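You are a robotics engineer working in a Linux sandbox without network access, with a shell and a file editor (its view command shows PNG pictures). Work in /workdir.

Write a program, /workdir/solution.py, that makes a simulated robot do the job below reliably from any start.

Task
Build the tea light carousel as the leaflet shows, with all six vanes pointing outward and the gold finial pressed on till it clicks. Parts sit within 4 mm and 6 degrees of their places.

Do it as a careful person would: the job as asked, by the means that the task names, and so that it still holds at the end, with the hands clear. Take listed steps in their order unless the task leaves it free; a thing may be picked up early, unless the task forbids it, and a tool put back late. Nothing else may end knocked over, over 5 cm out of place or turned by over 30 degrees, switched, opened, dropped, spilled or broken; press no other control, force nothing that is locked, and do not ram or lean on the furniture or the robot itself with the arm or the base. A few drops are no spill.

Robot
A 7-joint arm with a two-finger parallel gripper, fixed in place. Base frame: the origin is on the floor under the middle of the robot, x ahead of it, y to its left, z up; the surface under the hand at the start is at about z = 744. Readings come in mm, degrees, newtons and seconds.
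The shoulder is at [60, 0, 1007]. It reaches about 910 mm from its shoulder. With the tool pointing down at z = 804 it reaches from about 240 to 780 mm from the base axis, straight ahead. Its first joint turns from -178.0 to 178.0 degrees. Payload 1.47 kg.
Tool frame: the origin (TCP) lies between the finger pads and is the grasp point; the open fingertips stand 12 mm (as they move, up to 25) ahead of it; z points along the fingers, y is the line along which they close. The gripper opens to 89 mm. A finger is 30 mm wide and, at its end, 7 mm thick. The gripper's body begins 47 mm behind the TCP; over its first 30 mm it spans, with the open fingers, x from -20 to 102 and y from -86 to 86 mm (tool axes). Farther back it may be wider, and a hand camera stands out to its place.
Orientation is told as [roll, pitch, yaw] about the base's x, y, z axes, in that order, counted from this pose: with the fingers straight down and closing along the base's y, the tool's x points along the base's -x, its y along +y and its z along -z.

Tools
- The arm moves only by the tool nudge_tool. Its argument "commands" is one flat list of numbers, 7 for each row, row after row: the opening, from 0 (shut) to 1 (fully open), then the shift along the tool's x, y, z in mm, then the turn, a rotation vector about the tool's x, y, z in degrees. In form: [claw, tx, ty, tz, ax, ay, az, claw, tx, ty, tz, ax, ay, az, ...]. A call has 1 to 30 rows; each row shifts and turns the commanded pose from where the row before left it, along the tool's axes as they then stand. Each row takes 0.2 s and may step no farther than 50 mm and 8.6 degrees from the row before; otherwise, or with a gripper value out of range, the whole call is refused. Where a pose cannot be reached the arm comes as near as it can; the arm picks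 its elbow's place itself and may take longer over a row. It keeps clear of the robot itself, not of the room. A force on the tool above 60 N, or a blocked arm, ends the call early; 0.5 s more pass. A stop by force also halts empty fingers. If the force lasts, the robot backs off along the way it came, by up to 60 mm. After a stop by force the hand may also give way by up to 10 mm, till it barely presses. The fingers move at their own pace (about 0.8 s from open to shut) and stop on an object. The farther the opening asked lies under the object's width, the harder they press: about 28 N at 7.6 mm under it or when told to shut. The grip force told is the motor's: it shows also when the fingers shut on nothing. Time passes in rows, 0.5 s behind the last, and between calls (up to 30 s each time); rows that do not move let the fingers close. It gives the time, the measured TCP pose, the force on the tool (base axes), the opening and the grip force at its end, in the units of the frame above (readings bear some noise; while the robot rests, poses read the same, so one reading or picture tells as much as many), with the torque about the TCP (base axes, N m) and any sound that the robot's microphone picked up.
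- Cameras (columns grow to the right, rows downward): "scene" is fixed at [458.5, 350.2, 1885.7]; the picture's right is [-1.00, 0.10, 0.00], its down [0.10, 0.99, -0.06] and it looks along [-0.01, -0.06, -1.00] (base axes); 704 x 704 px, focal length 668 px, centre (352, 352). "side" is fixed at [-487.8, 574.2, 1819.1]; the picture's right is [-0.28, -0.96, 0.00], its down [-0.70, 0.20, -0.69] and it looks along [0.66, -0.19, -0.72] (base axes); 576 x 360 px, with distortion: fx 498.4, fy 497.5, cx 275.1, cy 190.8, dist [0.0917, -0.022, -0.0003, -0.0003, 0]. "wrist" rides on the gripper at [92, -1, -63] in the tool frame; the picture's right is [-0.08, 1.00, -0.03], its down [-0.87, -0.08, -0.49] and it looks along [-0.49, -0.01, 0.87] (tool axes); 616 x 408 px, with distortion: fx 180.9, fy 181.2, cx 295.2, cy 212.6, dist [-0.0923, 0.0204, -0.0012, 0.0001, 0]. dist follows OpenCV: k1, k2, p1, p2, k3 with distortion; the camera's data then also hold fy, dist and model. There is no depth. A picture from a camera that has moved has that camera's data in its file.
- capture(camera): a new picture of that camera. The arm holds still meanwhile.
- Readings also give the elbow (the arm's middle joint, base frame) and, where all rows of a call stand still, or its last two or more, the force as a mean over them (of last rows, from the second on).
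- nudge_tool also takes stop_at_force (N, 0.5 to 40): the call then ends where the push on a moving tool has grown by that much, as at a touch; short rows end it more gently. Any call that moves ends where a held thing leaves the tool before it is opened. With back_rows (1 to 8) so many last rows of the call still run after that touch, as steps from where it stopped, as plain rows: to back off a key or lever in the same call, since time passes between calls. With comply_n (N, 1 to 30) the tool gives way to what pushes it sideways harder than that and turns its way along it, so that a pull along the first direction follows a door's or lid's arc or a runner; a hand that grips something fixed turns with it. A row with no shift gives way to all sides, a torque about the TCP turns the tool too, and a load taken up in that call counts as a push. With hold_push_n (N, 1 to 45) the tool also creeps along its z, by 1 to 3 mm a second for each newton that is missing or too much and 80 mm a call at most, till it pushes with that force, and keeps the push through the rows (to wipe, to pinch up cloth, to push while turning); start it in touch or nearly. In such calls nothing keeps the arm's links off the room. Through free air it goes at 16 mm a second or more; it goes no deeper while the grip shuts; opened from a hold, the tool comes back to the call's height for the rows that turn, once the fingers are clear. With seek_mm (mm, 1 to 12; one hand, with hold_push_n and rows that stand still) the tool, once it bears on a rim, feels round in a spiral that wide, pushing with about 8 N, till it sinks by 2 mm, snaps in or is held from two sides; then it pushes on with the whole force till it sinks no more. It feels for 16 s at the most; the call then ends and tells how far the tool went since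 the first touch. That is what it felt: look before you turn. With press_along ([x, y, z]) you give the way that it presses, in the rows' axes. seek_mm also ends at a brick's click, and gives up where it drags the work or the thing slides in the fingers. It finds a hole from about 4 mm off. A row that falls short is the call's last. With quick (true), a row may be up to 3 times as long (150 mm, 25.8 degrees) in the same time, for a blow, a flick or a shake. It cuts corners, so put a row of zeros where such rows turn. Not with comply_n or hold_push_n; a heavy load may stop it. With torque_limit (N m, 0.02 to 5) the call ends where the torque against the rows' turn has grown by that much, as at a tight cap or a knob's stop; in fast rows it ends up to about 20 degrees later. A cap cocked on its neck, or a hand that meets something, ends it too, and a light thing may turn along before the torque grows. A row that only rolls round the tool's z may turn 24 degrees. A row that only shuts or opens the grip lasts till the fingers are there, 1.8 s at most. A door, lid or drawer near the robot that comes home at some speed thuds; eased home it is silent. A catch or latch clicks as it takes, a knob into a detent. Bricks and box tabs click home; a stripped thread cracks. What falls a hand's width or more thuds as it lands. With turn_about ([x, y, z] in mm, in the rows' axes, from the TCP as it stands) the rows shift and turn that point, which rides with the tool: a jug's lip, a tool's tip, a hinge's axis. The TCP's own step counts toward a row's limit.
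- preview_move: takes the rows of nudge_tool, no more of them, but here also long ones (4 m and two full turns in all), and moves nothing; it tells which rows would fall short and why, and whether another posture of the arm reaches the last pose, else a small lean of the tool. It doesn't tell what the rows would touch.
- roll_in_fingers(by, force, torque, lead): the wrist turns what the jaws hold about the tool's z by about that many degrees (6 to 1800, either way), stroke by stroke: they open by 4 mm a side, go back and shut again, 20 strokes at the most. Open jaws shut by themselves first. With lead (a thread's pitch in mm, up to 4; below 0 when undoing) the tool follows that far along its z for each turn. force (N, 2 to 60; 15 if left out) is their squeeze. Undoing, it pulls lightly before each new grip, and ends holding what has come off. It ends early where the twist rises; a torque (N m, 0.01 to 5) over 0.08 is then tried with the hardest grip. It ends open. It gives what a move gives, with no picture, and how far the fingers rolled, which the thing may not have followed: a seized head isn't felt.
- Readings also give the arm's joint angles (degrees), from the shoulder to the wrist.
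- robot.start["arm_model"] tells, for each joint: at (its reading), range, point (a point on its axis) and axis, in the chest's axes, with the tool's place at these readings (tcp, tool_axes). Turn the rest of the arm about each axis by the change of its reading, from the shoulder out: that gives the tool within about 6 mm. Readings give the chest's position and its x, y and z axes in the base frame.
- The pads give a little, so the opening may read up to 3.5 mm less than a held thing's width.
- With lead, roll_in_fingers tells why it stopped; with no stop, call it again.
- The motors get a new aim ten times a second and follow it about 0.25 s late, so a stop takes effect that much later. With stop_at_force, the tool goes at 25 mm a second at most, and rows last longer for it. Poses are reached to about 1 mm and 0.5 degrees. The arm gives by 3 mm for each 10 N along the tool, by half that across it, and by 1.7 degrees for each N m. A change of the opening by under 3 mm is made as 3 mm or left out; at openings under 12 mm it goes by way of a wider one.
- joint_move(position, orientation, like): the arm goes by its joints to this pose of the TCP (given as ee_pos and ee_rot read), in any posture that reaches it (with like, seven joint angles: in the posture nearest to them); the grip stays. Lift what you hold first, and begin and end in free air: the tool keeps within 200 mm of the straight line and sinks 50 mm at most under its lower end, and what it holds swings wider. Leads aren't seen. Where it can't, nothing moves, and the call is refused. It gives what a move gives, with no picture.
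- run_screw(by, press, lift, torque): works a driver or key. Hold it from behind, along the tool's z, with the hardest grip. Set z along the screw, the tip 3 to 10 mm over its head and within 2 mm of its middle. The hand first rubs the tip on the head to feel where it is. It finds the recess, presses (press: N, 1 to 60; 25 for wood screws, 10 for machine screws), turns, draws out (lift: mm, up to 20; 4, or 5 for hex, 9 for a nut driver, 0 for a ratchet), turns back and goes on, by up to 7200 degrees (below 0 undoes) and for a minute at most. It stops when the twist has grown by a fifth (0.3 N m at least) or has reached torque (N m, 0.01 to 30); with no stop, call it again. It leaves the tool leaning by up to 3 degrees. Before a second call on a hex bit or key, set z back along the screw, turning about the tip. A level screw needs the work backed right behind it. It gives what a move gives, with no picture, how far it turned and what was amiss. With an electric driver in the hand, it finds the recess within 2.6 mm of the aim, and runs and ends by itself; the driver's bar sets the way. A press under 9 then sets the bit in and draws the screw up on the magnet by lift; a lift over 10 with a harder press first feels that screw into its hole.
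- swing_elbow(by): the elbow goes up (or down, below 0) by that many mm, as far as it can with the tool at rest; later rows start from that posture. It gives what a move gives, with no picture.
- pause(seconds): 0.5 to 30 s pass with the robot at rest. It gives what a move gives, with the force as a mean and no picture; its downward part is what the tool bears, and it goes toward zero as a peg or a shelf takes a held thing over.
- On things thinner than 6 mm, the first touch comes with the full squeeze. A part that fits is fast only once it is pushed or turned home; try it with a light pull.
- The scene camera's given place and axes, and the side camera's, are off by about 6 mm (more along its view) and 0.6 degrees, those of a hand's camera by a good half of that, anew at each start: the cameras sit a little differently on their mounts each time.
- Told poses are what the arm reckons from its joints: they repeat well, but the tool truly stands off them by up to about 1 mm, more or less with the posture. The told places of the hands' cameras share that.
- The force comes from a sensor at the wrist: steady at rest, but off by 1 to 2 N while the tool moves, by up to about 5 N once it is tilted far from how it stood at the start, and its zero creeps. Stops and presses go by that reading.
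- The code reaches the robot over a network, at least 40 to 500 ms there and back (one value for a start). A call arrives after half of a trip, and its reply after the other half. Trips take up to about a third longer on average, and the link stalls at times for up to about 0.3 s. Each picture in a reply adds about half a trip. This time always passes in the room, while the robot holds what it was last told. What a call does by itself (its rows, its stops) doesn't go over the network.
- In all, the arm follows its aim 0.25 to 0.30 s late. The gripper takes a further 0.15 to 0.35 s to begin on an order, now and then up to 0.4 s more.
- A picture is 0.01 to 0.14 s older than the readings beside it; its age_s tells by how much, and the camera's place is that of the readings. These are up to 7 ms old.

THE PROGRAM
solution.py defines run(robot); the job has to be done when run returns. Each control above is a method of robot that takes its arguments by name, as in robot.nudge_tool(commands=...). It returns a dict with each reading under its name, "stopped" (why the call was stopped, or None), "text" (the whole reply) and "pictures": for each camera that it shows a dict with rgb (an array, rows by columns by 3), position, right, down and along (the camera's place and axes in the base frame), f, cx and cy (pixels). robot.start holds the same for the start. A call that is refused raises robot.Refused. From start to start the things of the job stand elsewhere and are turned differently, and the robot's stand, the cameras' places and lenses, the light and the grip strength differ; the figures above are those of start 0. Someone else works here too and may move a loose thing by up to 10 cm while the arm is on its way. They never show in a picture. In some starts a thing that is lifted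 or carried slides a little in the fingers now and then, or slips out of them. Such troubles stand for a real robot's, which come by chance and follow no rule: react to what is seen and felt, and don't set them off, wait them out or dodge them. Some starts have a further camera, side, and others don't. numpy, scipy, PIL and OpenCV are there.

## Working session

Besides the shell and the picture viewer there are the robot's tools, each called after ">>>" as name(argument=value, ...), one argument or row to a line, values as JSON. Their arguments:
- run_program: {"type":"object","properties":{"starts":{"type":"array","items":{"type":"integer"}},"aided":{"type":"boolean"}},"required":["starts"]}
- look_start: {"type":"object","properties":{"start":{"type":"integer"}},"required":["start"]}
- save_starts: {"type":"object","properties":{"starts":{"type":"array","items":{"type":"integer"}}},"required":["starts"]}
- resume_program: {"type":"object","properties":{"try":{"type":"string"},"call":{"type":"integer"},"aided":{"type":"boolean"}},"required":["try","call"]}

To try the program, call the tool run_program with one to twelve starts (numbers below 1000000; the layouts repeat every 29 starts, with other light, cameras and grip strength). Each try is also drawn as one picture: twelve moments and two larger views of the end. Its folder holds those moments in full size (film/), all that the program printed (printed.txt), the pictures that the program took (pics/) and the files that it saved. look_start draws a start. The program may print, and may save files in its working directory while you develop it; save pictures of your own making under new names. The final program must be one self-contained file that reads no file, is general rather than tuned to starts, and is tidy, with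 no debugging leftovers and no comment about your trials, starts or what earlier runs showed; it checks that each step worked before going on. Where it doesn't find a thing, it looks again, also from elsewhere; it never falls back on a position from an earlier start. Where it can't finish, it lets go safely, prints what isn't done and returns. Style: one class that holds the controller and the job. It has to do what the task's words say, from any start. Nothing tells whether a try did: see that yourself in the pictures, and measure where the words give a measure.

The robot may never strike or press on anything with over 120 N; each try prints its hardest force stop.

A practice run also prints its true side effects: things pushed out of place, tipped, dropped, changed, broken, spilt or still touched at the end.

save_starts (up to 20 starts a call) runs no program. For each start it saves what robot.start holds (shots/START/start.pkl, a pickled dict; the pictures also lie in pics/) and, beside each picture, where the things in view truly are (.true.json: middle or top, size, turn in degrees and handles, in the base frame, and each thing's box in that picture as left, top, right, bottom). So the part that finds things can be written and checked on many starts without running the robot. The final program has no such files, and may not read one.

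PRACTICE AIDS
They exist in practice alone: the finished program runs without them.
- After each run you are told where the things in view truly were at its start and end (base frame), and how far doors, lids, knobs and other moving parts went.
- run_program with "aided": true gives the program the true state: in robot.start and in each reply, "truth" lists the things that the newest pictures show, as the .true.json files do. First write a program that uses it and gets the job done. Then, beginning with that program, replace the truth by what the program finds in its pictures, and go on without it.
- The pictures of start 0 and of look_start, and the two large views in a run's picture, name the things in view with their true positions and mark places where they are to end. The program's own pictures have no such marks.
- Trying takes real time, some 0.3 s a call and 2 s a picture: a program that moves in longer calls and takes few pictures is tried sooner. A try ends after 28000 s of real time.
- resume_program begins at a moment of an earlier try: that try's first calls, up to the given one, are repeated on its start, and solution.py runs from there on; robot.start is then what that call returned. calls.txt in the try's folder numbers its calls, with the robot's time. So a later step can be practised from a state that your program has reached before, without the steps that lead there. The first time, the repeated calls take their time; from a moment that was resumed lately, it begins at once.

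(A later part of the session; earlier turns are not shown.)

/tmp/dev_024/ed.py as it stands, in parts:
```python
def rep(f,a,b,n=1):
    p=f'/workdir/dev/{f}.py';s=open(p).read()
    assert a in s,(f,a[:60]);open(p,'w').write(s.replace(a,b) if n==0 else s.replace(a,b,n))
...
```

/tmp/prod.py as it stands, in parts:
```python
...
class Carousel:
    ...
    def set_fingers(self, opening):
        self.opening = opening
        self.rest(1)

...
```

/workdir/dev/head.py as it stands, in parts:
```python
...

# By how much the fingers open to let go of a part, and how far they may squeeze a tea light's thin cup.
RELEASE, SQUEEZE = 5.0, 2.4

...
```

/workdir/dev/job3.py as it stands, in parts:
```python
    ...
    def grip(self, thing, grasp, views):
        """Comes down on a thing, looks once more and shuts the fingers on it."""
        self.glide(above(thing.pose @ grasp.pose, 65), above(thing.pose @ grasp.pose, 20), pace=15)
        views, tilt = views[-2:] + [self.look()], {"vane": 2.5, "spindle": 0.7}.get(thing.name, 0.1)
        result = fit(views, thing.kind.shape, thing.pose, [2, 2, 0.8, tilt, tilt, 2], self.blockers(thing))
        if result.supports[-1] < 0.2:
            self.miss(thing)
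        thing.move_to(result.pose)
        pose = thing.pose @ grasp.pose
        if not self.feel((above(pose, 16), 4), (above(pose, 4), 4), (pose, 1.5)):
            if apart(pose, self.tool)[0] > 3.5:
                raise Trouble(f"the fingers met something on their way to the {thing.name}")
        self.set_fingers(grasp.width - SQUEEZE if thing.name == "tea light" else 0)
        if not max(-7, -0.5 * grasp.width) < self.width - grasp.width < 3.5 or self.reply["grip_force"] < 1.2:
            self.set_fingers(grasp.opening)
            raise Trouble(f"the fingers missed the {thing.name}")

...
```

```bash
cd /workdir; cat dev/x; cat dev/tl.py; cat dev/q dev/w dev/t8.py dev/t10.py dev/ed.py; ls runs | tail -12
```

```text
#!/bin/bash
cd /workdir; export OMP_NUM_THREADS=1
python3 -c "exec(open('/workdir/dev/tl.py').read())
$1"
import sys,pickle,json
sys.path.insert(0,'/workdir/dev')
from mont import mont
import mk
open('/tmp/prod.py','w').write(mk.prod());exec(compile(mk.prod(),'/tmp/prod.py','exec'))
np.set_printoptions(suppress=True,precision=2,linewidth=200)
def rect(v,o,a,b,ra,rb,k=4,grid=10,gain=1):
    A,Bb=np.meshgrid(np.arange(ra[0],ra[1],1/k),np.arange(rb[1],rb[0],-1/k))
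    px=v.project(o+A[...,None]*a+Bb[...,None]*b).astype(np.float32)
    im=cv2.remap(v.rgb,px[...,0],px[...,1],cv2.INTER_CUBIC)
    im=(255*(np.clip(im,0,255)/255)**gain).astype(np.uint8)[:,:,::-1].copy()
    for x in range(int(np.ceil(ra[0]/grid))*grid,ra[1],grid):
        for y in range(int(np.ceil(rb[0]/grid))*grid,rb[1],grid):
            cv2.circle(im,(int((x-ra[0])*k),int((rb[1]-y)*k)),1,(255,255,0) if x and y else (255,0,255),-1)
    st=grid*int(np.ceil(35/(grid*k)))
    for x in range(int(np.ceil(ra[0]/st))*st,ra[1],st): cv2.putText(im,str(x),(int((x-ra[0])*k)-8,im.shape[0]-3),0,0.35,(0,255,255))
    for y in range(int(np.ceil(rb[0]/st))*st,rb[1],st): cv2.putText(im,str(y),(0,int((rb[1]-y)*k)+4),0,0.35,(0,255,255))
    return im
def V(d): return View(list(d['pictures'].values())[0])
import glob
exec(open('/workdir/dev/dbg.py').read())
class Run:
    def __init__(s,n):
        s.d=sorted(glob.glob('/workdir/runs/%03d_start%s'%(n if isinstance(n,tuple) else (n,'*'))))[-1];s.L={}
        with open(s.d+'/log.pkl','rb') as f:
            try:
                while 1: e=pickle.load(f);s.L[e['n']]=e
            except EOFError: pass
        s.start=pickle.load(open(s.d+'/start.pkl','rb'));s.n=0
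        s.files=[f for f in sorted(glob.glob(s.d+'/pics/*.png'),key=lambda f:int(f.split('/')[-1].split('_')[0]))][-len(s.L):]
    def at(s,n,when='before',cls=None):
        e=s.L[n];j=(cls or Dbg)(s);j.restore(e[when]);s.n=n
        f=f"{s.d}/pics/{n:03d}_{e['cam']}.png"
        if not os.path.exists(f) or np.abs(np.array(json.load(open(f[:-3]+'json'))['position'])-e['pic']['position']).max()>0.11: f=s.files[list(s.L).index(n)]
        v=View(dict(e['pic'],rgb=cv2.imread(f)[:,:,::-1]));told=v.pose
        v=v.moved(v.pose@U(e['before']['mounts'][e['cam']]));v.told=told;v.robot=[(gripper_shape(round(j.width)),j.tool)]
        return j,v
def overlay(v,items,c,half,size=460,gain=0.8):
    k=size/(2*half);c=np.array(c,float);M=np.array([[k,0,size/2-k*c[0]],[0,k,size/2-k*c[1]]])
    im=cv2.warpAffine(v.rgb,M,(size,size),flags=cv2.INTER_CUBIC);im=(255*(np.clip(im,0,255)/255)**gain).astype(np.uint8)[:,:,::-1].copy()
    for i,(sh,p) in enumerate(items):
        for q in (v.project(p(sh.edges[sh.seen_edges(p,v,items[:i]+items[i+1:]),0]))@M[:,:2].T+M[:,2]).round().astype(int):
            if (q>=0).all() and (q<size-1).all(): im[q[1],q[0]:q[0]+2]=(255,255,0)
    return im
def show(r,ns,size=400,cols=4,when='after',what=None,mm=None):
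    R=Run(r);ims=[]
    for n in ns:
        j,v=R.at(n,when);items=[(t.kind.shape,j.tool@j.in_hand if t is j.held else t.pose) for t in j.things]+v.robot
        T=[t for t in j.things if t.name==what] if what else j.things
        if R.L[n]['cam']=='scene' and not what: c,half=v.size/2,v.size[0]/2
        else:
            pt=(j.tool@j.in_hand).p if j.held and not what else min(T,key=lambda t:np.linalg.norm(t.middle-j.tool([0,0,50]))).middle
            c,half=v.project(pt),min((mm or 55)*v.pixels_per_mm(pt),300)
        im=overlay(v,items,c,half,size);cv2.putText(im,str(n),(3,14),0,0.5,(0,255,255));ims.append(im)
    cv2.imwrite('/workdir/v/a.png',mont(ims,min(cols,len(ims))))
COL=dict(table=(40,70,40),green=(0,255,0),red=(0,0,255),wood=(255,128,0),brown=(128,0,128),gold=(0,255,255),white=(255,255,255),grey=(90,90,90))
def lab(v): return np.array(list(COL.values()),np.uint8)[np.dstack([v.paints[k] for k in COL]).argmax(2)]
def built(j,upto,tt=0,hb=0,skip=None):
    base=j.the('base');out=azimuth_of(base.pose.p-j.arm.shoulder)
    for name in STEPS:
        for slot in j.free_slots(name):
            if name==upto and (skip is None or slot==skip): continue
            p=j.seat_pose(name,slot)
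            if name in('turntable','hub'): p=Pose(p.p,rz(out+(tt if name=='turntable' else hb)))
            t=Thing(j.kinds[name],p);t.bearer,t.slot=j.the(STEPS[name].bearer),slot;j.things.append(t)
        if name==upto: break
def many(specs,size=400,cols=4):
    """specs: (run,start,n,what,mm[,when])"""
    ims=[]
    for r,st,n,what,mm,*w in specs:
        show((r,st),[n],size,what=what,mm=mm,when=w[0] if w else 'after');ims.append(cv2.imread('/workdir/v/a.png'))
    cv2.imwrite('/workdir/v/a.png',mont(ims,min(cols,len(ims))))
def near(specs,size=380,cols=4):
    """specs: (run,start,n,name,mm[,when]): the thing of that name nearest the fingers"""
    ims=[]
    for r,s,n,name,mm,*w in specs:
        R=Run((r,s));j,v=R.at(n,w[0] if w else 'after');tool=U(R.L[n]['before']['tool']);v.robot=[(gripper_shape(round(R.L[n]['before']['width'])),tool)]
        if j.held: j.held.move_to(tool@j.in_hand)
        t=min(j.all(name),key=lambda t:np.linalg.norm(t.middle-tool([0,0,60]))) if name else None;pt=t.middle if t else tool([0,0,40])
        im=overlay(v,[(x.kind.shape,x.pose) for x in j.things]+v.robot,v.project(pt),min(mm*v.pixels_per_mm(pt),300),size);cv2.putText(im,f'{s} {n}',(3,14),0,0.5,(0,255,255));ims.append(im)
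    cv2.imwrite('/workdir/v/a.png',mont(ims,min(cols,len(ims))))
#!/usr/bin/env python3
# short digest of runs: q [run numbers]
import sys,glob,re
ds=sorted(glob.glob('/workdir/runs/%s*'%(sys.argv[1] if sys.argv[1:] else sorted(glob.glob('/workdir/runs/*'))[-1].split('/')[-1][:3])))
for d in ds:
    print('##',d.split('/')[-1]);part=''
    for l in open(d+'/printed.txt'):
        l=re.sub(r' +',' ',l.rstrip());l=re.sub(r'^(\d+) \d+s',r'\1',l);w=l.split()
        if not w: continue
        nums=[float(x) for x in re.findall(r'-?\d+\.?\d*',l)];k=w[1] if len(w)>1 and w[0].isdigit() else w[0]
        if k=='=====': part=w[2][:4];continue
        if k=='!' and 'touch []' in l: continue
        if k=='sight' and nums[1]>0.55 or k=='fingers' and 'F' in l or k=='survey' and '{}' in l: continue
        if k=='plan' and w[2]=='True': continue
        if k=='recognise' and 'True' in l and nums[1]>0.6 and abs(nums[5])+abs(nums[6])<8: continue
        if k=='feel' and ('True' in l or abs(nums[3])<3.5): continue
        if k=='inhand' and 'False' in l and max(map(abs,nums[1:7]))<2 and (len(nums)<8 or nums[-1]>0.4): continue
        if k=='inhand' and max(map(abs,nums[1:4]))<0.8 and max(map(abs,nums[4:7]))<3.5 and (len(nums)<8 or nums[-1]>0.35): continue
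        if k=='REFUSED' and 'no way' in l or k=='feel' and part=='fini' and nums[3]<9: continue
        if k=='calibrated': l=l[:45]
        if k=='bearer' and max(map(abs,nums[1:7]))<2.5 and max(nums[9:])>0.5: continue
        if k=='seat' and nums[1]>0.5 and max(map(abs,nums[2:5]))<1.8 and max(map(abs,nums[5:8]))<3.3: continue
        if k=='plan' or k=='calibrated' or k=='!' and 'snap' in l or 'left the fingers' in l: continue
        if k=='seat' and nums[1]>0.4 and max(map(abs,nums[2:5]))<2.2 and max(map(abs,nums[5:8]))<5.5: continue
        if k=='bearer' and max(map(abs,nums[1:7]))<4 and max(nums[9:])>0.5: continue
        if k=='inhand' and 'True' in l and nums[-1]>0.45: continue
        if k=='feel' and -9<nums[3]<-5: continue
        if k=='recognise' and 'reach' in l: continue
        if k=='!' and 'SIMDROP' in l: print(part,w[1],'DROP',l.split('z ')[1].split()[0],end='; ');continue
        if k=='PUTDOWN': print(part,w[0],'PD',end='; ');continue
        print(part,re.sub(r'stopped in row \d+: the held thing ','',l)[:150])
#!/usr/bin/env python3
# w run start from to : prints between call numbers
import sys,re,glob
r,s,a,b=sys.argv[1:5];n=0
for l in open(glob.glob(f'/workdir/runs/{int(r):03d}_start{s}')[0]+'/printed.txt'):
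    m=re.match(r'(?:  ! )?(\d+) ',l);n=int(m.group(1)) if m else n
    if int(a)<=n<=int(b) and l.strip() and 'touch []' not in l: print(re.sub(r'^(\d+) \d+s',r'\1',re.sub(' +',' ',l.strip()))[:160])
def rec(r,s,n,name):
    R=Run((r,s));K=list(R.L);i=K.index(n);k=i
    while R.L[K[k]]['by']!='look_from_beside': k-=1
    views=[R.at(m)[1] for m in K[k:i+1]];j,v=R.at(n)
    t=min(j.loose(name),key=lambda t:np.linalg.norm(t.middle-j.tool([0,0,90])))
    t0=time.time();ok=Carousel.recognise(j,t,views)
    print(s,n,ok,round(j.score,2),t.pose.p-j.level*UP,'tilt',round(np.degrees(np.arccos(t.pose.R[2,2]))),'%.1fs'%(time.time()-t0))
    return j,t,overlay(v,[(t.kind.shape,t.pose)],v.project(t.middle),70*v.pixels_per_mm(t.middle),300)
def surv(r,s,n0,name,mm=130,size=250):
    R=Run((r,s));n=min(n for n,e in R.L.items() if n>=n0 and e['cam']=='scene');j,v=R.at(n);k=j.kinds[name];j.calibrated=True
    hidden=j.hidden_by_robot(v,j.joints);like=v.paints[k.paint]*~hidden*v.table_mask()*j.unexplained(v,k)
    S=sorted(v.search(k,like,j.level),key=lambda a:-a[0])[:3];p=j.likeliest(v,k,like,hidden)
    print(s,n,name,[(round(a,2),b.p.round()) for a,b in S],p and p.p.round())
    b=j.the('base');c=v.project(b.middle);h=mm*v.pixels_per_mm(b.middle);w=copy.copy(v);w.rgb=np.dstack([255*like,255*v.paints[k.paint],255*hidden]).astype(np.float32)
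    return [overlay(v,[(k.shape,p)] if p else [],c,h,size),overlay(w,[],c,h,size)]
def rep(f,a,b,n=1):
    p=f'/workdir/dev/{f}.py';s=open(p).read()
    assert a in s,(f,a[:60]);open(p,'w').write(s.replace(a,b) if n==0 else s.replace(a,b,n))
def meth(f,name,new):
    """replace a def (method or function) by new text"""
    import re
    p=f'/workdir/dev/{f}.py';s=open(p).read()
    m=re.search(r'^( *)def '+name+r'\(',s,re.M);assert m,name
    e=re.search(r'\n\n+(?= {0,%d}\S)'%len(m.group(1)),s[m.start():])
    end=m.start()+e.start() if e else len(s.rstrip('\n'))
    open(p,'w').write(s[:m.start()]+new.strip('\n')+s[end:])
025_start33
025_start35
025_start38
025_start40
025_start41
025_start42
026_start33
026_start35
026_start38
026_start40
026_start41
026_start42
```

```bash
cd /workdir; dev/w 26 35 255 320; echo; dev/w 26 33 30 140 | head -70
```

```text
255 fingers 29.06 28.8 0.0 F [0.4, -0.6, 0.3]
260 seat 0.66 [-0.04 -0.57 -0.44] [-0.83 0.36 -0.1 ]
260 ===== hub
260 plan True inf cpu 0.0
260 plan False 1.47 az 24 z [ 0. -0. -1.] gc 0.0 cpu 0.4
266 recognise hub {} True 0.91 [ 305. -312. 756.] [-0.93 1.08 14.52] -1.0
266 plan True inf cpu 0.0
266 plan False 5.64 az 54 z [ 0.53 0.73 -0.44] gc 2.6 cpu 0.3
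270 recognise hub {} True 1.02 [ 305. -312. 756.] [-0.01 0.29 -0. ] -1.0
270 plan True inf cpu 0.0
270 plan False 5.42 az 59 z [ 0.46 0.77 -0.44] gc 2.6 cpu 0.3
273 feel True off [ 0.16 0.31 -0.15] F [0.5, 0.6, 0.3]
274 fingers 0.0 53.5 28.1 F [0.4, 0.4, 0.4]
275 inhand False [-0.03 0.1 0.49] [0.09 0.85 0.22]
276 PUTDOWN
280 feel True off [-0.17 -0.22 0.83] F [0.0, 0.5, 0.3]
281 fingers 86.76 86.5 0.1 F [0.1, 0.4, 0.5]
282 FLIPPED False
hub (1 to go): test.
283 feel True off [-0.37 0.59 1.24] F [-0.3, 0.4, 0.2]
285 survey {}
285 ===== hub
285 plan True 1.53 az -69 z [ 0. -0. -1.] gc 0.0 cpu 0.6
290 recognise hub {} True 0.89 [ 432. -336. 741.] [-0.55 -3.9 -0.12] 1.0
290 plan True 1.51 az -72 z [ 0. -0. -1.] gc 0.0 cpu 0.6
293 feel True off [ 0.02 -0.78 0.82] F [0.3, -0.1, 0.6]
294 fingers 0.0 54.0 27.5 F [0.7, -0.3, 3.1]
295 inhand False [ 0.54 0.02 -0.24] [ 0.22 -0.17 0.09]
303 bearer [ 0.2 -0.36 -0.15] [-0.4 0.42 -0. ] tilt [-0.07 0.21] [0.68 0.72]
305 feel True off [ 0.08 -0.26 -0.22] F [0.6, -0.3, 0.0]
306 bearer [-0.02 0.2 -0.03] [ 0.05 -0.01 0. ] tilt [-0.08 0.16] [0.66 0.73 0.71]
307 feel True off [ 1.19 -0.02 1.88] F [0.0, -0.1, 3.4]
308 fingers 57.76 57.5 0.0 F [0.2, -0.2, 0.4]
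313 seat 0.68 [ 0.28 0.45 -0.05] [ 0.43 0.58 -0.12]
313 ===== finial
Traceback (most recent call last):
File "solution.py", line 2049, in run
try: j.run()
~~~~~^^
File "solution.py", line 1899, in run
action()
~~~~~~^^
File "solution.py", line 2022, in build_in
if name == UPTO: raise SystemExit
^^^^^^^^^^^^^^^^
SystemExit
END finial (1 to go) cpu 70 real 582

30 recognise tea light {} True 0.79 [302. 267. 745.] [ 2.5 -0.14 15.32] -1.0
30 plan True inf cpu 0.0
30 plan False 6.42 az -123 z [-0.46 -0.71 -0.53] gc 3.2 cpu 0.5
32 recognise tea light {} True 0.77 [302. 267. 745.] [-0.07 -0.01 0. ] -1.0
32 plan True inf cpu 0.0
32 plan False 6.1 az -126 z [-0.5 -0.69 -0.53] gc 3.2 cpu 0.5
35 feel True off [ 0.24 -0.34 0.28] F [0.2, 0.0, 0.4]
36 fingers 35.26 37.2 3.8 F [0.1, 0.2, 0.7]
37 inhand False [ 0.03 -0.69 -0.34] [0.04 0.08 0.07]
38 PUTDOWN
42 feel True off [-0.06 0.34 0.55] F [0.3, -0.1, 0.2]
43 fingers 71.66 71.5 0.1 F [0.4, -0.2, 0.4]
44 FLIPPED False
tea light (4 to go): test.
45 feel True off [ 0.02 -0.11 -0.31] F [0.3, 0.0, 0.4]
47 survey {}
47 ===== tea light
47 plan True -2.67 az 16 z [ 0. 0. -1.] gc 0.0 cpu 0.9
53 recognise tea light {} True 0.8 [371. 223. 730.] [-0.48 0.98 0.01] 1.0
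53 plan True -2.88 az 15 z [-0. 0. -1.] gc 0.0 cpu 0.8
56 feel True off [ 0.3 -0.09 0.69] F [0.3, 0.1, 0.4]
57 fingers 35.26 36.8 4.2 F [0.3, -0.1, 0.4]
58 inhand False [-0.19 -0.66 -0.12] [ 0.12 -0.65 -0. ]
65 bearer [0.04 0.67 0.43] [-0.09 -0.09 0.07] tilt [-0.09 0.09] [0.58 0.63]
67 feel True off [-0.02 0.31 -0.33] F [0.2, -0.3, 0.1]
68 bearer [-0.12 -0.02 0.11] [-0.01 -0. -0.03] tilt [-0.09 0.1 ] [0.54 0.64 0.61]
69 feel True off [-0.04 0.01 -0.15] F [0.4, 0.1, 0.3]
70 fingers 42.66 43.3 0.1 F [0.3, 0.0, 0.4]
75 seat 0.78 [-0.35 -0.7 0.51] [-0.58 1.69 -1.19]
75 ===== tea light
75 plan True inf cpu 0.6
75 plan False 4.18 az 102 z [ 0.05 -0.25 -0.97] gc 3.0 cpu 0.7
80 OTHERWAY tea light 0.0
80 recognise tea light {} True 0.58 [505. 86. 749.] [ 0.94 18.39 -0. ] 0.0
80 recognise tree {'reach': 12} False 0.04 [583. -20. 730.] [0. 0. 0.] 1.0
80 plan True inf cpu 0.7
80 plan False 3.94 az 104 z [-0.06 0.25 -0.97] gc 2.8 cpu 0.8
82 recognise tea light {} True 0.51 [505. 86. 749.] [ 0.02 -0.1 -0.01] 0.0
82 plan True inf cpu 0.7
82 plan False 3.85 az 105 z [-0.06 0.25 -0.97] gc 2.8 cpu 0.9
tea light (3 to go): a tea light is not where it was seen.
85 feel True off [0.19 0.25 0.64] F [0.2, 0.0, 0.3]
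88 survey {}
88 ===== tea light
88 plan True inf cpu 0.1
88 plan False 4.89 az 20 z [ 0. 0. -1.] gc 4.2 cpu 1.3
93 recognise tea light {} True 0.63 [509. 71. 749.] [17.46 0.44 0. ] 0.0
93 plan True inf cpu 0.6
93 plan False 4.21 az -75 z [ 0.07 -0.25 -0.97] gc 2.8 cpu 0.8
95 OTHERWAY tea light -0.0
95 recognise tea light {} True 0.66 [505. 85. 749.] [-4.05 14.49 -0.01] -0.0
95 plan True inf cpu 0.6
95 plan False 3.97 az -74 z [-0.07 0.25 -0.97] gc 3.0 cpu 0.8
99 feel True off [-0.22 0.13 0.25] F [0.2, -0.2, 0.4]
100 fingers 35.26 36.8 3.8 F [0.2, -0.2, 0.5]
101 inhand False [-0.37 -0.2 -0.29] [ 0.04 -0.24 0.1 ]
102 PUTDOWN
! 104 SIMDROP z 135 ['heard: thud'] [0.2, -0.2, 0.4]
pd: the tea light left the fingers
tea light (3 to go): the tea light left the fingers.
108 feel True off [ 0.36 -0.58 0.4 ] F [-0.1, -0.2, 0.0]
111 survey {}
111 ===== tea light
111 plan True -0.57 az -90 z [ 0. -0. -1.] gc 0.0 cpu 1.0
116 recognise tea light {} True 0.86 [708. 19. 730.] [0.08 1.79 0.02] 1.0
116 plan True -0.72 az -57 z [ 0. -0. -1.] gc 0.0 cpu 0.7
118 recognise tea light {} True 0.87 [708. 19. 730.] [-0.14 0.02 0.03] 1.0
118 plan True -1.02 az -40 z [ 0. -0. -1.] gc 0.0 cpu 1.0
123 feel True off [ 0.06 0.16 -0.33] F [0.0, -0.2, 0.3]
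124 fingers 35.26 36.8 2.6 F [0.1, -0.1, 0.6]
```

```bash
cd /workdir; dev/x "near([(26,35,266,'hub',45),(26,35,290,'hub',45),(26,35,292,'hub',45),(26,35,313,'hub',45),(26,33,80,'tea light',45),(26,33,82,'tea light',45),(26,33,93,'tea light',45),(26,33,95,'tea light',45)],size=330)"; dev/q 026_start33 | head -70 | cut -c1-140 | tail -52
```

```text
## 026_start33
tea 38 PD; tea 44 FLIPPED False
tea tea light (4 to go): test.
tea 80 OTHERWAY tea light 0.0
tea 80 recognise tea light {} True 0.58 [505. 86. 749.] [ 0.94 18.39 -0. ] 0.0
tea 82 recognise tea light {} True 0.51 [505. 86. 749.] [ 0.02 -0.1 -0.01] 0.0
tea tea light (3 to go): a tea light is not where it was seen.
tea 93 recognise tea light {} True 0.63 [509. 71. 749.] [17.46 0.44 0. ] 0.0
tea 95 OTHERWAY tea light -0.0
tea 95 recognise tea light {} True 0.66 [505. 85. 749.] [-4.05 14.49 -0.01] -0.0
tea 102 PD; tea 104 DROP 135; tea  ! 153 left the tool [] [0.2, 0.0, 0.4]
tea 166 recognise tea light {} True 0.45 [603. -40. 749.] [ 5.77 0.85 -0. ] -0.0
tea tea light (2 to go): a tea light is not where it was seen.
tea 208 recognise tea light {} True 0.5 [602. -41. 749.] [ 5.22 0.04 -0. ] -0.0
tea tea light (1 to go): the fingers missed the tea light.
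tea 222 recognise tea light {} True 0.47 [602. -41. 749.] [ 0.15 -0.5 -0.13] -0.0
tea tea light (1 to go): the fingers missed the tea light.
tea 236 recognise tea light {} True 0.47 [604. -41. 749.] [ 1.55 -0.22 -0. ] -0.0
tea 239 recognise tea light {} True 0.43 [604. -41. 749.] [ 0.07 0.03 -0. ] -0.0
tea tea light (1 to go): the fingers missed the tea light.
tea 254 recognise tea light {} True 0.46 [605. -42. 749.] [ 1.21 -0.03 -0. ] -0.0
tea 257 recognise tea light {} True 0.43 [605. -42. 749.] [ 0.07 0. -0. ] -0.0
tea tea light (1 to go): the fingers missed the tea light.
tea 271 recognise tea light {} True 0.44 [602. -41. 748.] [-3.33 1.22 -0. ] -0.0
tea 274 recognise tea light {} True 0.39 [601. -41. 748.] [-0.02 -0.19 -0.02] -0.0
tea tea light (1 to go): the fingers missed the tea light.
tea 289 recognise tea light {} True 0.41 [600. -41. 748.] [-1.31 0.45 0. ] -0.0
tea 292 recognise tea light {} True 0.43 [600. -41. 748.] [ 0.64 -0.37 -0.01] -0.0
tea tea light (1 to go): the fingers missed the tea light.
tea 306 recognise tea light {} True 0.47 [601. -42. 748.] [ 1.01 -0.72 -0.01] -0.0
tea 309 recognise tea light {} True 0.46 [601. -42. 748.] [ 0.15 -0.04 -0.01] -0.0
tea tea light (1 to go): the fingers missed the tea light.
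tea 324 recognise tea light {} False 0.25 [601. -42. 748.] [0. 0. 0.] -0.0
tea tea light (1 to go): a tea light is not where it was seen.
tea 351 recognise tea light {} False 0.04 [638. -94. 730.] [0. 0. 0.] 1.0
tea tea light (1 to go): a tea light is not where it was seen.
tea 376 recognise tea light {} False 0.12 [625. -78. 730.] [0. 0. 0.] 1.0
tea tea light (1 to go): a tea light is not where it was seen.
tea Not done: tea light (1 to go) and the steps after it.
tea END tea light (1 to go) cpu 112 real 620
```

View /workdir/v/a.png

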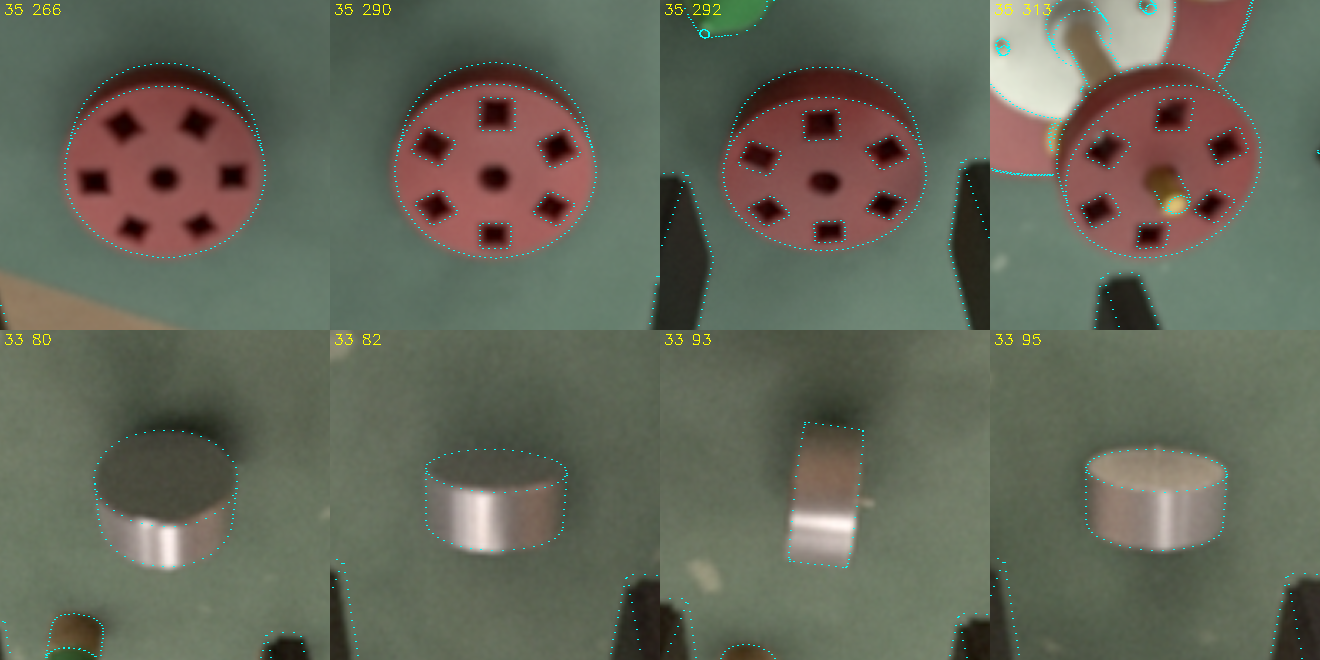

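```bash
cd /workdir; dev/x "
ims=[]
for s in (35,38,40,42):
    R=Run((26,s));ns=[n for n,e in R.L.items() if e['by']=='approach' ]
    got=[]
    for n in ns:
        j,v=R.at(n,'after');T=j.loose('hub')
        if T and np.linalg.norm(T[0].middle-j.tool.p)<110 and n>250: got.append((n,j,v,T[0]))
    for n,j,v,t in (got[0],got[-1]):
        top=t.middle+UP*HUB_TOP/2*j.scale;a=unit(v.R[:,0]*[1,1,0])
        im=rect(v,top,a,np.cross(UP,a),(-32,32),(-32,32),k=5,grid=100,gain=0.6);cv2.putText(im,f'{s} {n}',(3,14),0,0.5,(0,255,255));ims.append(im)
cv2.imwrite('/workdir/v/b.png',mont(ims[0::2]+ims[1::2],4))
near([(26,33,166,'tea light',60),(26,33,208,'tea light',60),(26,33,222,'tea light',60),(26,33,239,'tea light',60)],size=330)"
```

```text
(no output)
```

View /workdir/v/b.png

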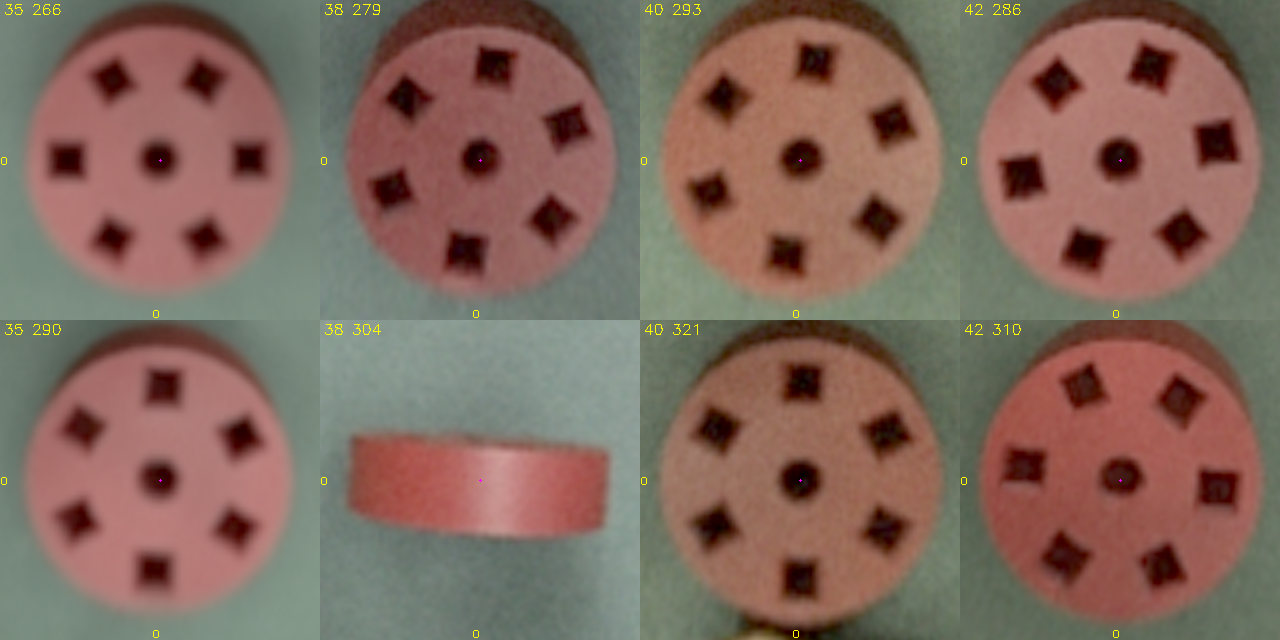

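View /workdir/v/a.png

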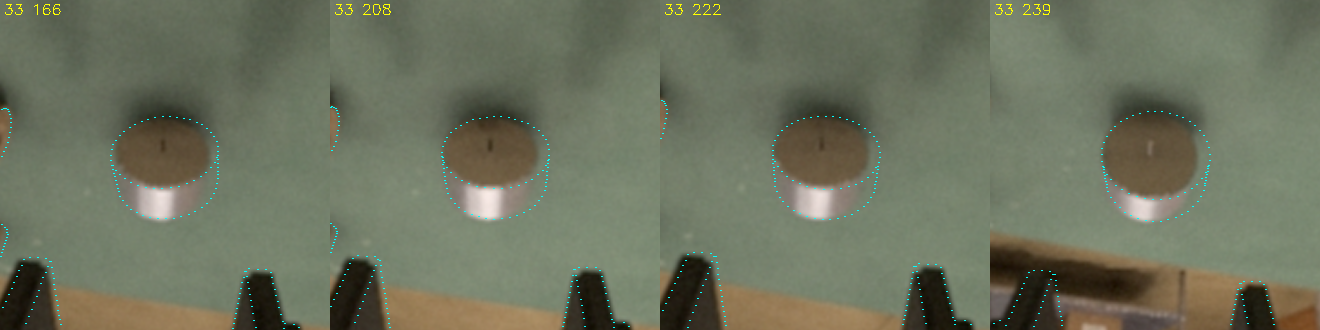

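```bash
cd /workdir; dev/w 26 33 138 215 | cut -c1-130; ls runs/026_start33; grep -n -i -E "broke|dent|crush" -r runs/026_start33/*.txt | head
```

```text
142 seat 0.7 [ 0.1 -0.62 0.87] [-0.08 2.44 0.16]
142 ===== tea light
142 plan True inf cpu 0.3
142 plan False 4.2 az 47 z [-0.18 -0.19 -0.97] gc 3.0 cpu 0.9
149 recognise tea light {} True 0.66 [600. -39. 749.] [ 1.29 1.75 -0.01] -0.0
149 plan True inf cpu 0.3
149 plan False 3.91 az 49 z [-0.17 -0.19 -0.97] gc 3.0 cpu 0.9
152 feel True off [ 0.42 -0.35 -0.28] F [0.3, 0.1, 0.5]
! 153 stopped in row 1: the held thing left the tool [] [0.2, 0.0, 0.4]
153 fingers 35.26 37.9 1.7 F [0.2, 0.0, 0.4]
tea light (2 to go): the tea light left the fingers.
159 feel True off [-0.56 -0.34 0. ] F [0.2, -0.1, 0.5]
161 survey {}
161 ===== tea light
161 plan True inf cpu 0.3
161 plan False 4.23 az 48 z [-0.17 -0.19 -0.97] gc 3.0 cpu 0.9
166 recognise tea light {} True 0.45 [603. -40. 749.] [ 5.77 0.85 -0. ] -0.0
166 plan True inf cpu 0.3
166 plan False 3.93 az 54 z [-0.15 -0.21 -0.97] gc 3.0 cpu 0.9
tea light (2 to go): a tea light is not where it was seen.
169 feel True off [ 0.69 -0.1 0.46] F [0.1, 0.2, 0.3]
171 survey {}
171 ===== tea light
171 plan True 8.76 az 15 z [ 0.17 0.04 -0.98] gc 0.2 cpu 1.1
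177 recognise tea light {} True 0.73 [ 781. -102. 731.] [0.21 2.49 1.27] 1.0
177 plan True 8.45 az -16 z [ 0.14 -0.07 -0.99] gc 0.2 cpu 0.9
179 recognise tea light {} True 0.84 [ 781. -103. 731.] [ 0.01 -0.09 -0.01] 1.0
179 plan True 8.29 az -15 z [ 0.14 -0.06 -0.99] gc 0.2 cpu 1.0
182 feel True off [ 0.12 0.13 -0.63] F [0.3, 0.0, 0.5]
183 fingers 35.26 36.8 2.8 F [0.3, 0.0, 0.4]
184 inhand False [-0.05 -0.7 -0.09] [0.37 0.43 0.08]
191 bearer [ 0.05 1.07 -0.1 ] [-0.09 -0. -0.06] tilt [-0.03 0.07] [0.7 0.69]
193 feel True off [ 0.2 -0.27 -0.12] F [0.4, 0.0, 0.5]
194 bearer [0.05 0.34 0.01] [-0.05 -0.03 -0.04] tilt [-0.05 0.12] [0.62 0.67 0.62]
195 feel True off [ 0.37 -0.05 0.14] F [0.4, 0.4, 0.3]
196 fingers 42.66 42.4 0.1 F [0.3, 0.0, 0.5]
201 seat 0.71 [-0.45 -0.99 0.58] [-1.11 1.76 -0.28]
201 ===== tea light
201 plan True inf cpu 0.2
201 plan False 4.0 az 47 z [-0.18 -0.19 -0.97] gc 3.0 cpu 0.9
208 recognise tea light {} True 0.5 [602. -41. 749.] [ 5.22 0.04 -0. ] -0.0
208 plan True inf cpu 0.2
208 plan False 3.88 az 49 z [-0.17 -0.2 -0.97] gc 3.0 cpu 0.9
211 feel True off [ 0.14 -0.16 0.39] F [0.4, 0.0, 0.6]
212 fingers 35.26 35.6 0.0 F [0.3, -0.1, 0.8]
213 fingers 49.66 49.6 0.1 F [0.4, -0.1, 0.8]
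tea light (1 to go): the fingers missed the tea light.
214 feel True off [-0.16 -0.26 0.69] F [0.4, -0.1, 0.6]
calls.txt
film
film.png
log.pkl
pics
printed.txt
solution.py
start.pkl
```

```bash
cd /workdir; sed -n 150,156p runs/026_start33/calls.txt | cut -c1-260; dev/x "near([(26,33,149,'tea light',50),(26,33,151,'tea light',50),(26,33,154,None,50,'before'),(26,33,101,None,50,'before')],size=330)"; cat dev/grips | head -20
```

```text
150 281.4 s nudge_tool
151 281.5 s capture
152 283.9 s nudge_tool
153 286.3 s nudge_tool
154 286.5 s capture
155 289.2 s nudge_tool
156 290.5 s nudge_tool
#!/usr/bin/env python3
import glob,re,sys,numpy as np
W={'tea':37.9,'spindle':14,'turntable':26,'tree':21.9,'hub':57,'finial':19.9,'vane':10}
for d in sorted(sum([glob.glob(f'/workdir/runs/{int(a):03d}_*') for a in sys.argv[1:]],[])):
    out={};free=[];sc=None
    for l in open(d+'/printed.txt'):
        w=l.split()
        if 'calibrated' in l: sc=float(w[3])
        if '=====' in l: part=w[3]
        if len(w)>6 and w[2]=='fingers' and w[6]=='F':
            o,wd,f=map(float,w[3:6])
            if f>2 and wd>3: out.setdefault(part,[]).append((wd-W[part]*sc,f))
            elif f<1: free.append(wd-o)
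    if out: print(d[14:],sc,' '.join('%s %.1f/%.0f'%(k[:4],*np.median(v,0)) for k,v in out.items()),'free %.1f'%np.median(free))
```

View /workdir/v/a.png

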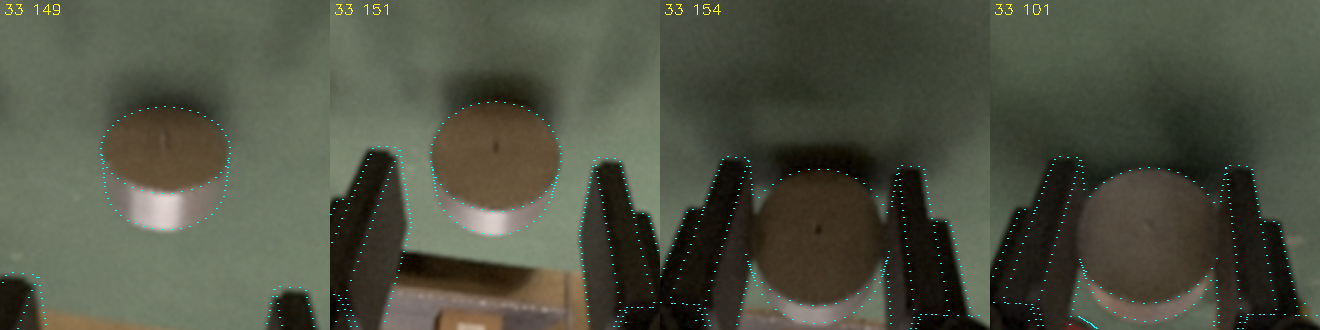

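```bash
cd /workdir; python3 - <<'E'
import glob,re,numpy as np
rows=[]
for d in sorted(glob.glob('runs/0*')):
    try: T={int(l.split()[0]):float(l.split()[1]) for l in open(d+'/calls.txt') if l[0].isdigit()}
    except Exception as e: continue
    sc=None;part=None;z=None
    for l in open(d+'/printed.txt'):
        w=l.split()
        if 'calibrated' in l:
            try: sc=float(w[3])
            except: pass
        if '=====' in l: part=w[3] if len(w)>3 else None
        if 'recognise tea' in l and '{}' in l: z=w[-1]
        if part=='tea' and sc and len(w)>6 and w[2]=='fingers' and w[6]=='F':
            o,wd,f=map(float,w[3:6]);n=int(w[0])
            if o<37.9*sc and n in T and n-1 in T: rows.append((d[5:],n,o-37.9*sc,wd-37.9*sc,f,T[n]-T[n-1],z))
A=np.array([r[2:6] for r in rows]);print(len(A));print(np.percentile(A,[0,2,10,50,90,98,100],axis=0).round(2))
for r in rows:
    if r[4]<2 or r[4]>7 or r[6] in('0.0','-0.0'): print(r[:2],np.round(r[2:6],2),r[6])
E
```

```text
262
[[-4.52 -4.12  0.    1.1 ]
 [-4.52 -2.07  0.02  1.2 ]
 [-4.51 -1.1   2.8   1.2 ]
 [-2.41 -0.46  5.25  1.4 ]
 [-2.39 -0.03 12.98  1.99]
 [-2.38  0.1  15.18  2.28]
 [-2.38  0.27 17.2   2.5 ]]
('011_start0', 42) [-4.5  -0.82 11.4   1.5 ] 1.0
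('011_start0', 63) [-4.5  -0.42 11.    2.  ] 1.0
('011_start0', 85) [-4.5  -0.42 11.2   1.3 ] 1.0
('011_start0', 106) [-4.5  -0.02 13.    1.3 ] 1.0
('011_start4', 43) [-4.51 -0.57  9.3   1.2 ] 1.0
('011_start4', 55) [-4.51 -0.57  9.9   1.4 ] 1.0
('011_start4', 77) [-4.51 -0.57 10.4   1.9 ] 1.0
('011_start4', 99) [-4.51 -0.57  8.2   1.2 ] 1.0
('011_start4', 120) [-4.51 -0.57  9.1   1.2 ] 1.0
('012_start0', 51) [-4.51 -0.17 10.9   1.5 ] 1.0
('012_start0', 72) [-4.51 -0.57 11.    1.6 ] 1.0
('012_start0', 93) [-4.51 -0.17 12.8   1.4 ] 1.0
('012_start0', 114) [-4.51 -0.17 10.9   1.4 ] 1.0
('012_start1', 39) [-4.51 -0.48 14.9   1.4 ] 1.0
('012_start1', 60) [-4.51 -0.48 15.4   1.2 ] 1.0
('012_start1', 81) [-4.51 -0.48 14.4   1.4 ] 1.0
('012_start1', 102) [-4.51 -0.48 14.9   1.3 ] 1.0
('012_start2', 42) [-4.48 -0.24 10.8   2.2 ] 1.0
('012_start2', 63) [-4.48 -0.24 10.7   2.2 ] 1.0
('012_start2', 84) [-4.48 -0.44 10.3   1.4 ] 1.0
('012_start2', 105) [-4.48 -0.24 11.    1.7 ] 1.0
('015_start2', 43) [-4.51 -0.2  11.4   1.7 ] 1.0
('015_start2', 64) [-4.51 -0.2  11.8   1.4 ] 1.0
('015_start2', 85) [-4.51 -0.2  11.5   1.6 ] 1.0
('015_start2', 106) [-4.51 -0.2  11.5   1.5 ] 1.0
('015_start3', 41) [-4.5  -0.51  9.8   1.3 ] 1.0
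('015_start3', 62) [-4.5  -0.51  9.4   1.6 ] 1.0
('015_start3', 83) [-4.5  -0.51 10.2   1.6 ] 1.0
('015_start3', 104) [-4.5  -0.11 10.4   1.6 ] 1.0
('015_start5', 40) [-4.52 -0.03 13.4   2.3 ] 1.0
('015_start5', 62) [-4.52 -0.33 13.1   1.5 ] 1.0
('015_start5', 83) [-4.52 -0.03 12.7   2.  ] 1.0
('015_start5', 104) [-4.52 -0.03 13.5   2.  ] 1.0
('015_start6', 42) [-4.52 -0.64 12.4   1.9 ] 1.0
('015_start6', 63) [-4.52 -0.64 13.1   1.7 ] 1.0
('015_start6', 84) [-4.52 -0.14 13.3   1.5 ] 1.0
('015_start6', 105) [-4.52 -0.64 12.8   1.4 ] 1.0
('019_start1', 35) [-4.51 -0.52 15.2   1.4 ] 1.0
('019_start1', 72) [-4.51 -0.52 14.8   1.2 ] 1.0
('019_start1', 96) [-4.51 -0.52 14.7   1.4 ] 1.0
('019_start1', 121) [-4.51 -0.72 15.1   1.2 ] 1.0
('020_start2', 29) [-4.48 -0.16 11.1   1.4 ] 1.0
('020_start2', 54) [-4.48 -0.16 10.8   1.7 ] 1.0
('020_start2', 80) [-4.48 -0.36 10.1   1.7 ] 1.0
('020_start2', 108) [-4.48 -0.16 10.4   2.1 ] 0.989
('020_start4', 36) [-4.51 -0.28  9.8   1.3 ] 1.0
('020_start4', 59) [-4.51 -0.68  9.5   1.4 ] 1.0
('020_start4', 84) [-4.51 -0.28  9.    1.2 ] 1.0
('020_start4', 109) [-4.51 -0.28 10.2   1.9 ] 1.0
('020_start5', 36) [-4.52 -0.11 13.2   2.3 ] 1.0
('020_start5', 61) [-4.52 -1.11 13.1   1.4 ] 1.0
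('020_start5', 84) [-4.52 -0.11 13.3   2.  ] 1.0
('020_start5', 107) [-4.52 -0.11 13.1   2.  ] 1.0
('020_start6', 32) [-4.51 -1.14 10.8   1.8 ] 1.0
('020_start6', 57) [-4.51 -0.14 12.6   2.3 ] 1.0
('020_start6', 82) [-4.51 -0.64 10.2   1.5 ] 1.0
('020_start6', 107) [-4.51 -0.64 13.5   1.3 ] 1.0
('021_start10', 34) [-4.49 -0.99 12.7   1.3 ] 1.0
('021_start10', 60) [-4.49 -0.69 13.3   1.3 ] 0.999
('021_start10', 88) [-4.49 -0.69 12.5   1.8 ] 1.0
('021_start10', 116) [-4.49 -0.99 12.8   1.3 ] 1.0
('021_start11', 48) [-4.5  -0.11 15.7   1.4 ] 1.0
('021_start11', 76) [-4.5  -0.61 15.2   1.4 ] 1.0
('021_start11', 102) [-4.5  -0.11 14.9   1.4 ] 1.0
('021_start11', 128) [-4.5  -0.11 17.2   1.2 ] 1.0
('021_start12', 30) [-4.48 -0.33 10.4   1.4 ] 1.0
('021_start12', 56) [-4.48 -0.33 10.4   1.4 ] 1.0
('021_start12', 84) [-4.48 -0.73  8.5   2.4 ] 1.0
('021_start12', 112) [-4.48 -0.73 10.8   2.1 ] 1.0
('021_start7', 34) [-4.49 -0.61 12.7   1.8 ] 1.0
('021_start7', 62) [-4.49 -0.61 13.2   1.4 ] 1.0
('021_start7', 93) [-4.49e+00 -1.00e-02  1.33e+01  2.10e+00] 1.0
('021_start7', 119) [-4.49e+00 -1.00e-02  1.52e+01  1.60e+00] 1.0
('021_start8', 34) [-4.51 -1.7   7.4   1.5 ] 1.0
('021_start8', 116) [-4.51 -1.1   7.1   1.5 ] 1.0
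('021_start9', 33) [-4.49 -2.12  7.4   2.1 ] 1.0
('021_start9', 63) [-4.49 -4.12  1.    1.4 ] 0.994
('021_start9', 136) [-4.49 -1.32  7.3   2.  ] 0.994
('021_start9', 218) [-4.49 -2.12  7.6   1.4 ] 1.0
('022_start11', 48) [-2.39 -0.58  7.8   1.5 ] 1.0
('022_start11', 74) [-2.39 -0.08  7.3   1.2 ] 1.0
('022_start11', 102) [-2.39 -0.08  8.2   1.2 ] 1.0
('022_start11', 128) [-2.39 -0.08  8.2   1.3 ] 1.0
('022_start15', 57) [-2.38 -0.7  10.5   1.2 ] 1.0
('024_start31', 320) [-2.42 -0.56  1.9   1.2 ] 0.999
('024_start32', 30) [-2.4  -0.53  7.6   1.5 ] 1.0
('024_start32', 159) [-2.4  -0.23  7.1   1.3 ] 1.0
('024_start37', 66) [-2.38 -0.49  7.1   1.6 ] 1.0
('024_start37', 94) [-2.38 -0.49  7.2   2.  ] 1.0
('024_start37', 113) [-2.38 -0.49  7.3   1.3 ] 1.0
('024_start37', 141) [-2.38 -0.09  7.5   1.7 ] 1.0
('024_start39', 64) [-2.41 -0.56  7.2   1.3 ] 1.0
('024_start39', 90) [-2.41 -0.16  7.7   1.6 ] 1.0
('024_start39', 167) [-2.41 -0.16  7.3   1.5 ] 1.0
('025_start33', 75) [-2.39 -0.87  3.6   2.2 ] -0.0
('025_start33', 92) [-2.39 -1.27  3.3   1.5 ] -0.0
('025_start33', 109) [-2.39 -1.27  2.1   1.5 ] -0.0
('025_start33', 126) [-2.39 -1.27  2.    1.5 ] -0.0
('025_start33', 143) [-2.39 -1.27  2.5   1.3 ] -0.0
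('025_start35', 92) [-2.4 -0.3  3.9  1.4] 0.0
('025_start35', 116) [-2.4  0.1  5.8  1.6] -0.0
('025_start35', 133) [-2.4  0.1  5.2  1.4] -0.0
('025_start35', 150) [-2.4  0.1  6.   1.4] -0.0
('025_start35', 174) [-2.4 -0.3  5.5  1.3] -0.0
('025_start35', 191) [-2.4  0.1  6.3  1.5] -0.0
('025_start35', 208) [-2.4 -0.3  4.6  1.6] -0.0
('025_start40', 73) [-2.4 -0.7  3.6  1.3] -0.0
('025_start41', 76) [-2.39 -0.33  4.1   1.4 ] -0.0
('025_start41', 94) [-2.39 -0.63  2.5   1.2 ] 0.0
('025_start41', 111) [-2.39 -0.33  3.5   1.2 ] 0.0
('025_start41', 128) [-2.39 -0.33  4.6   1.3 ] 0.0
('025_start41', 145) [-2.39 -0.63  4.5   1.2 ] 0.0
('025_start41', 162) [-2.39 -0.63  2.8   1.3 ] 0.0
('025_start41', 179) [-2.39 -0.63  3.2   1.3 ] 0.0
('025_start41', 196) [-2.39 -0.63  2.3   1.2 ] 0.0
('026_start33', 100) [-2.41 -0.87  3.8   1.3 ] -0.0
('026_start33', 153) [-2.41  0.23  1.7   2.4 ] -0.0
('026_start33', 212) [-2.41 -2.07  0.    1.3 ] -0.0
('026_start33', 226) [-2.41 -2.07  0.    1.3 ] -0.0
('026_start33', 243) [-2.41 -2.07  0.    1.3 ] -0.0
('026_start33', 261) [-2.41 -2.07  0.1   1.4 ] -0.0
('026_start33', 278) [-2.41 -2.07  0.    1.5 ] -0.0
('026_start33', 296) [-2.41 -2.07  0.    1.3 ] -0.0
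('026_start33', 315) [-2.41 -2.07  0.    1.2 ] -0.0
('026_start38', 119) [-2.42 -0.43  3.9   1.4 ] 0.0
('026_start40', 112) [-2.4  -0.74  2.5   1.3 ] -0.0
('026_start41', 87) [-2.39 -0.67  4.    1.5 ] 0.0
('026_start42', 93) [-2.42 -0.56  3.1   1.2 ] -0.0
```

```bash
cd /workdir; dev/q 026_start41 | grep -n -i turn | head -8 | cut -c1-170; python3 - <<'E'
exec(open('/workdir/dev/ed.py').read())
rep('job3','''        self.set_fingers(grasp.width - SQUEEZE if thing.name == "tea light" else 0)
''','''        for opening in grasp.width + GENTLY if thing.name == "tea light" else [0]:
            self.set_fingers(opening)
            if opening < grasp.width and self.reply["grip_force"] > 1.2:
                break
''')
rep('head','''# By how much the fingers open to let go of a part, and how far they may squeeze a tea light's thin cup.
RELEASE, SQUEEZE = 5.0, 2.4''','''# Openings against a part's width: to let go of it, and the steps in which to shut on a tea light's thin cup.
RELEASE, GENTLY = 5.0, np.array([1.0, -2.4, -5.5])''')
E
dev/x "
exec(open('/workdir/dev/t10.py').read())
R=Run((26,41));print([(n,e['by'][:4]) for n,e in R.L.items() if e['cam']=='scene'])"
```

```text
11:turn 281 DROP 293; turn 315 survey {'turntable': 1}
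12:turn turntable (1 to go): a turntable was not found.
13:turn 348 survey {'turntable': 1}
14:turn turntable (1 to go): a turntable was not found.
15:turn 382 survey {'turntable': 1}
16:turn turntable (1 to go): a turntable was not found.
17:turn 416 survey {'turntable': 1}
18:turn turntable (1 to go): a turntable was not found.
[(4, 'over'), (21, 'cali'), (22, 'over'), (45, 'over'), (207, 'over'), (219, 'over'), (232, 'over'), (288, 'over'), (291, 'over'), (320, 'over'), (323, 'over'), (353, 'over'), (356, 'over'), (387, 'over'), (390, 'over'), (421, 'over'), (424, 'over'), (454, 'over'), (457, 'over'), (487, 'over'), (490, 'over'), (520, 'over'), (523, 'over'), (553, 'over'), (556, 'over'), (586, 'over'), (589, 'over')]
```

```bash
cd /workdir; dev/x "
exec(open('/workdir/dev/t10.py').read())
ims=surv(26,41,285,'turntable',size=300)
R=Run((26,41))
for n in [n for n,e in R.L.items() if 291<n<310][:2]:
    j,v=R.at(n);b=j.the('base');ims.append(overlay(v,[],v.project(b.middle),150,300))
cv2.imwrite('/workdir/v/a.png',mont(ims,4))"
```

```text
41 288 turntable [] None
```

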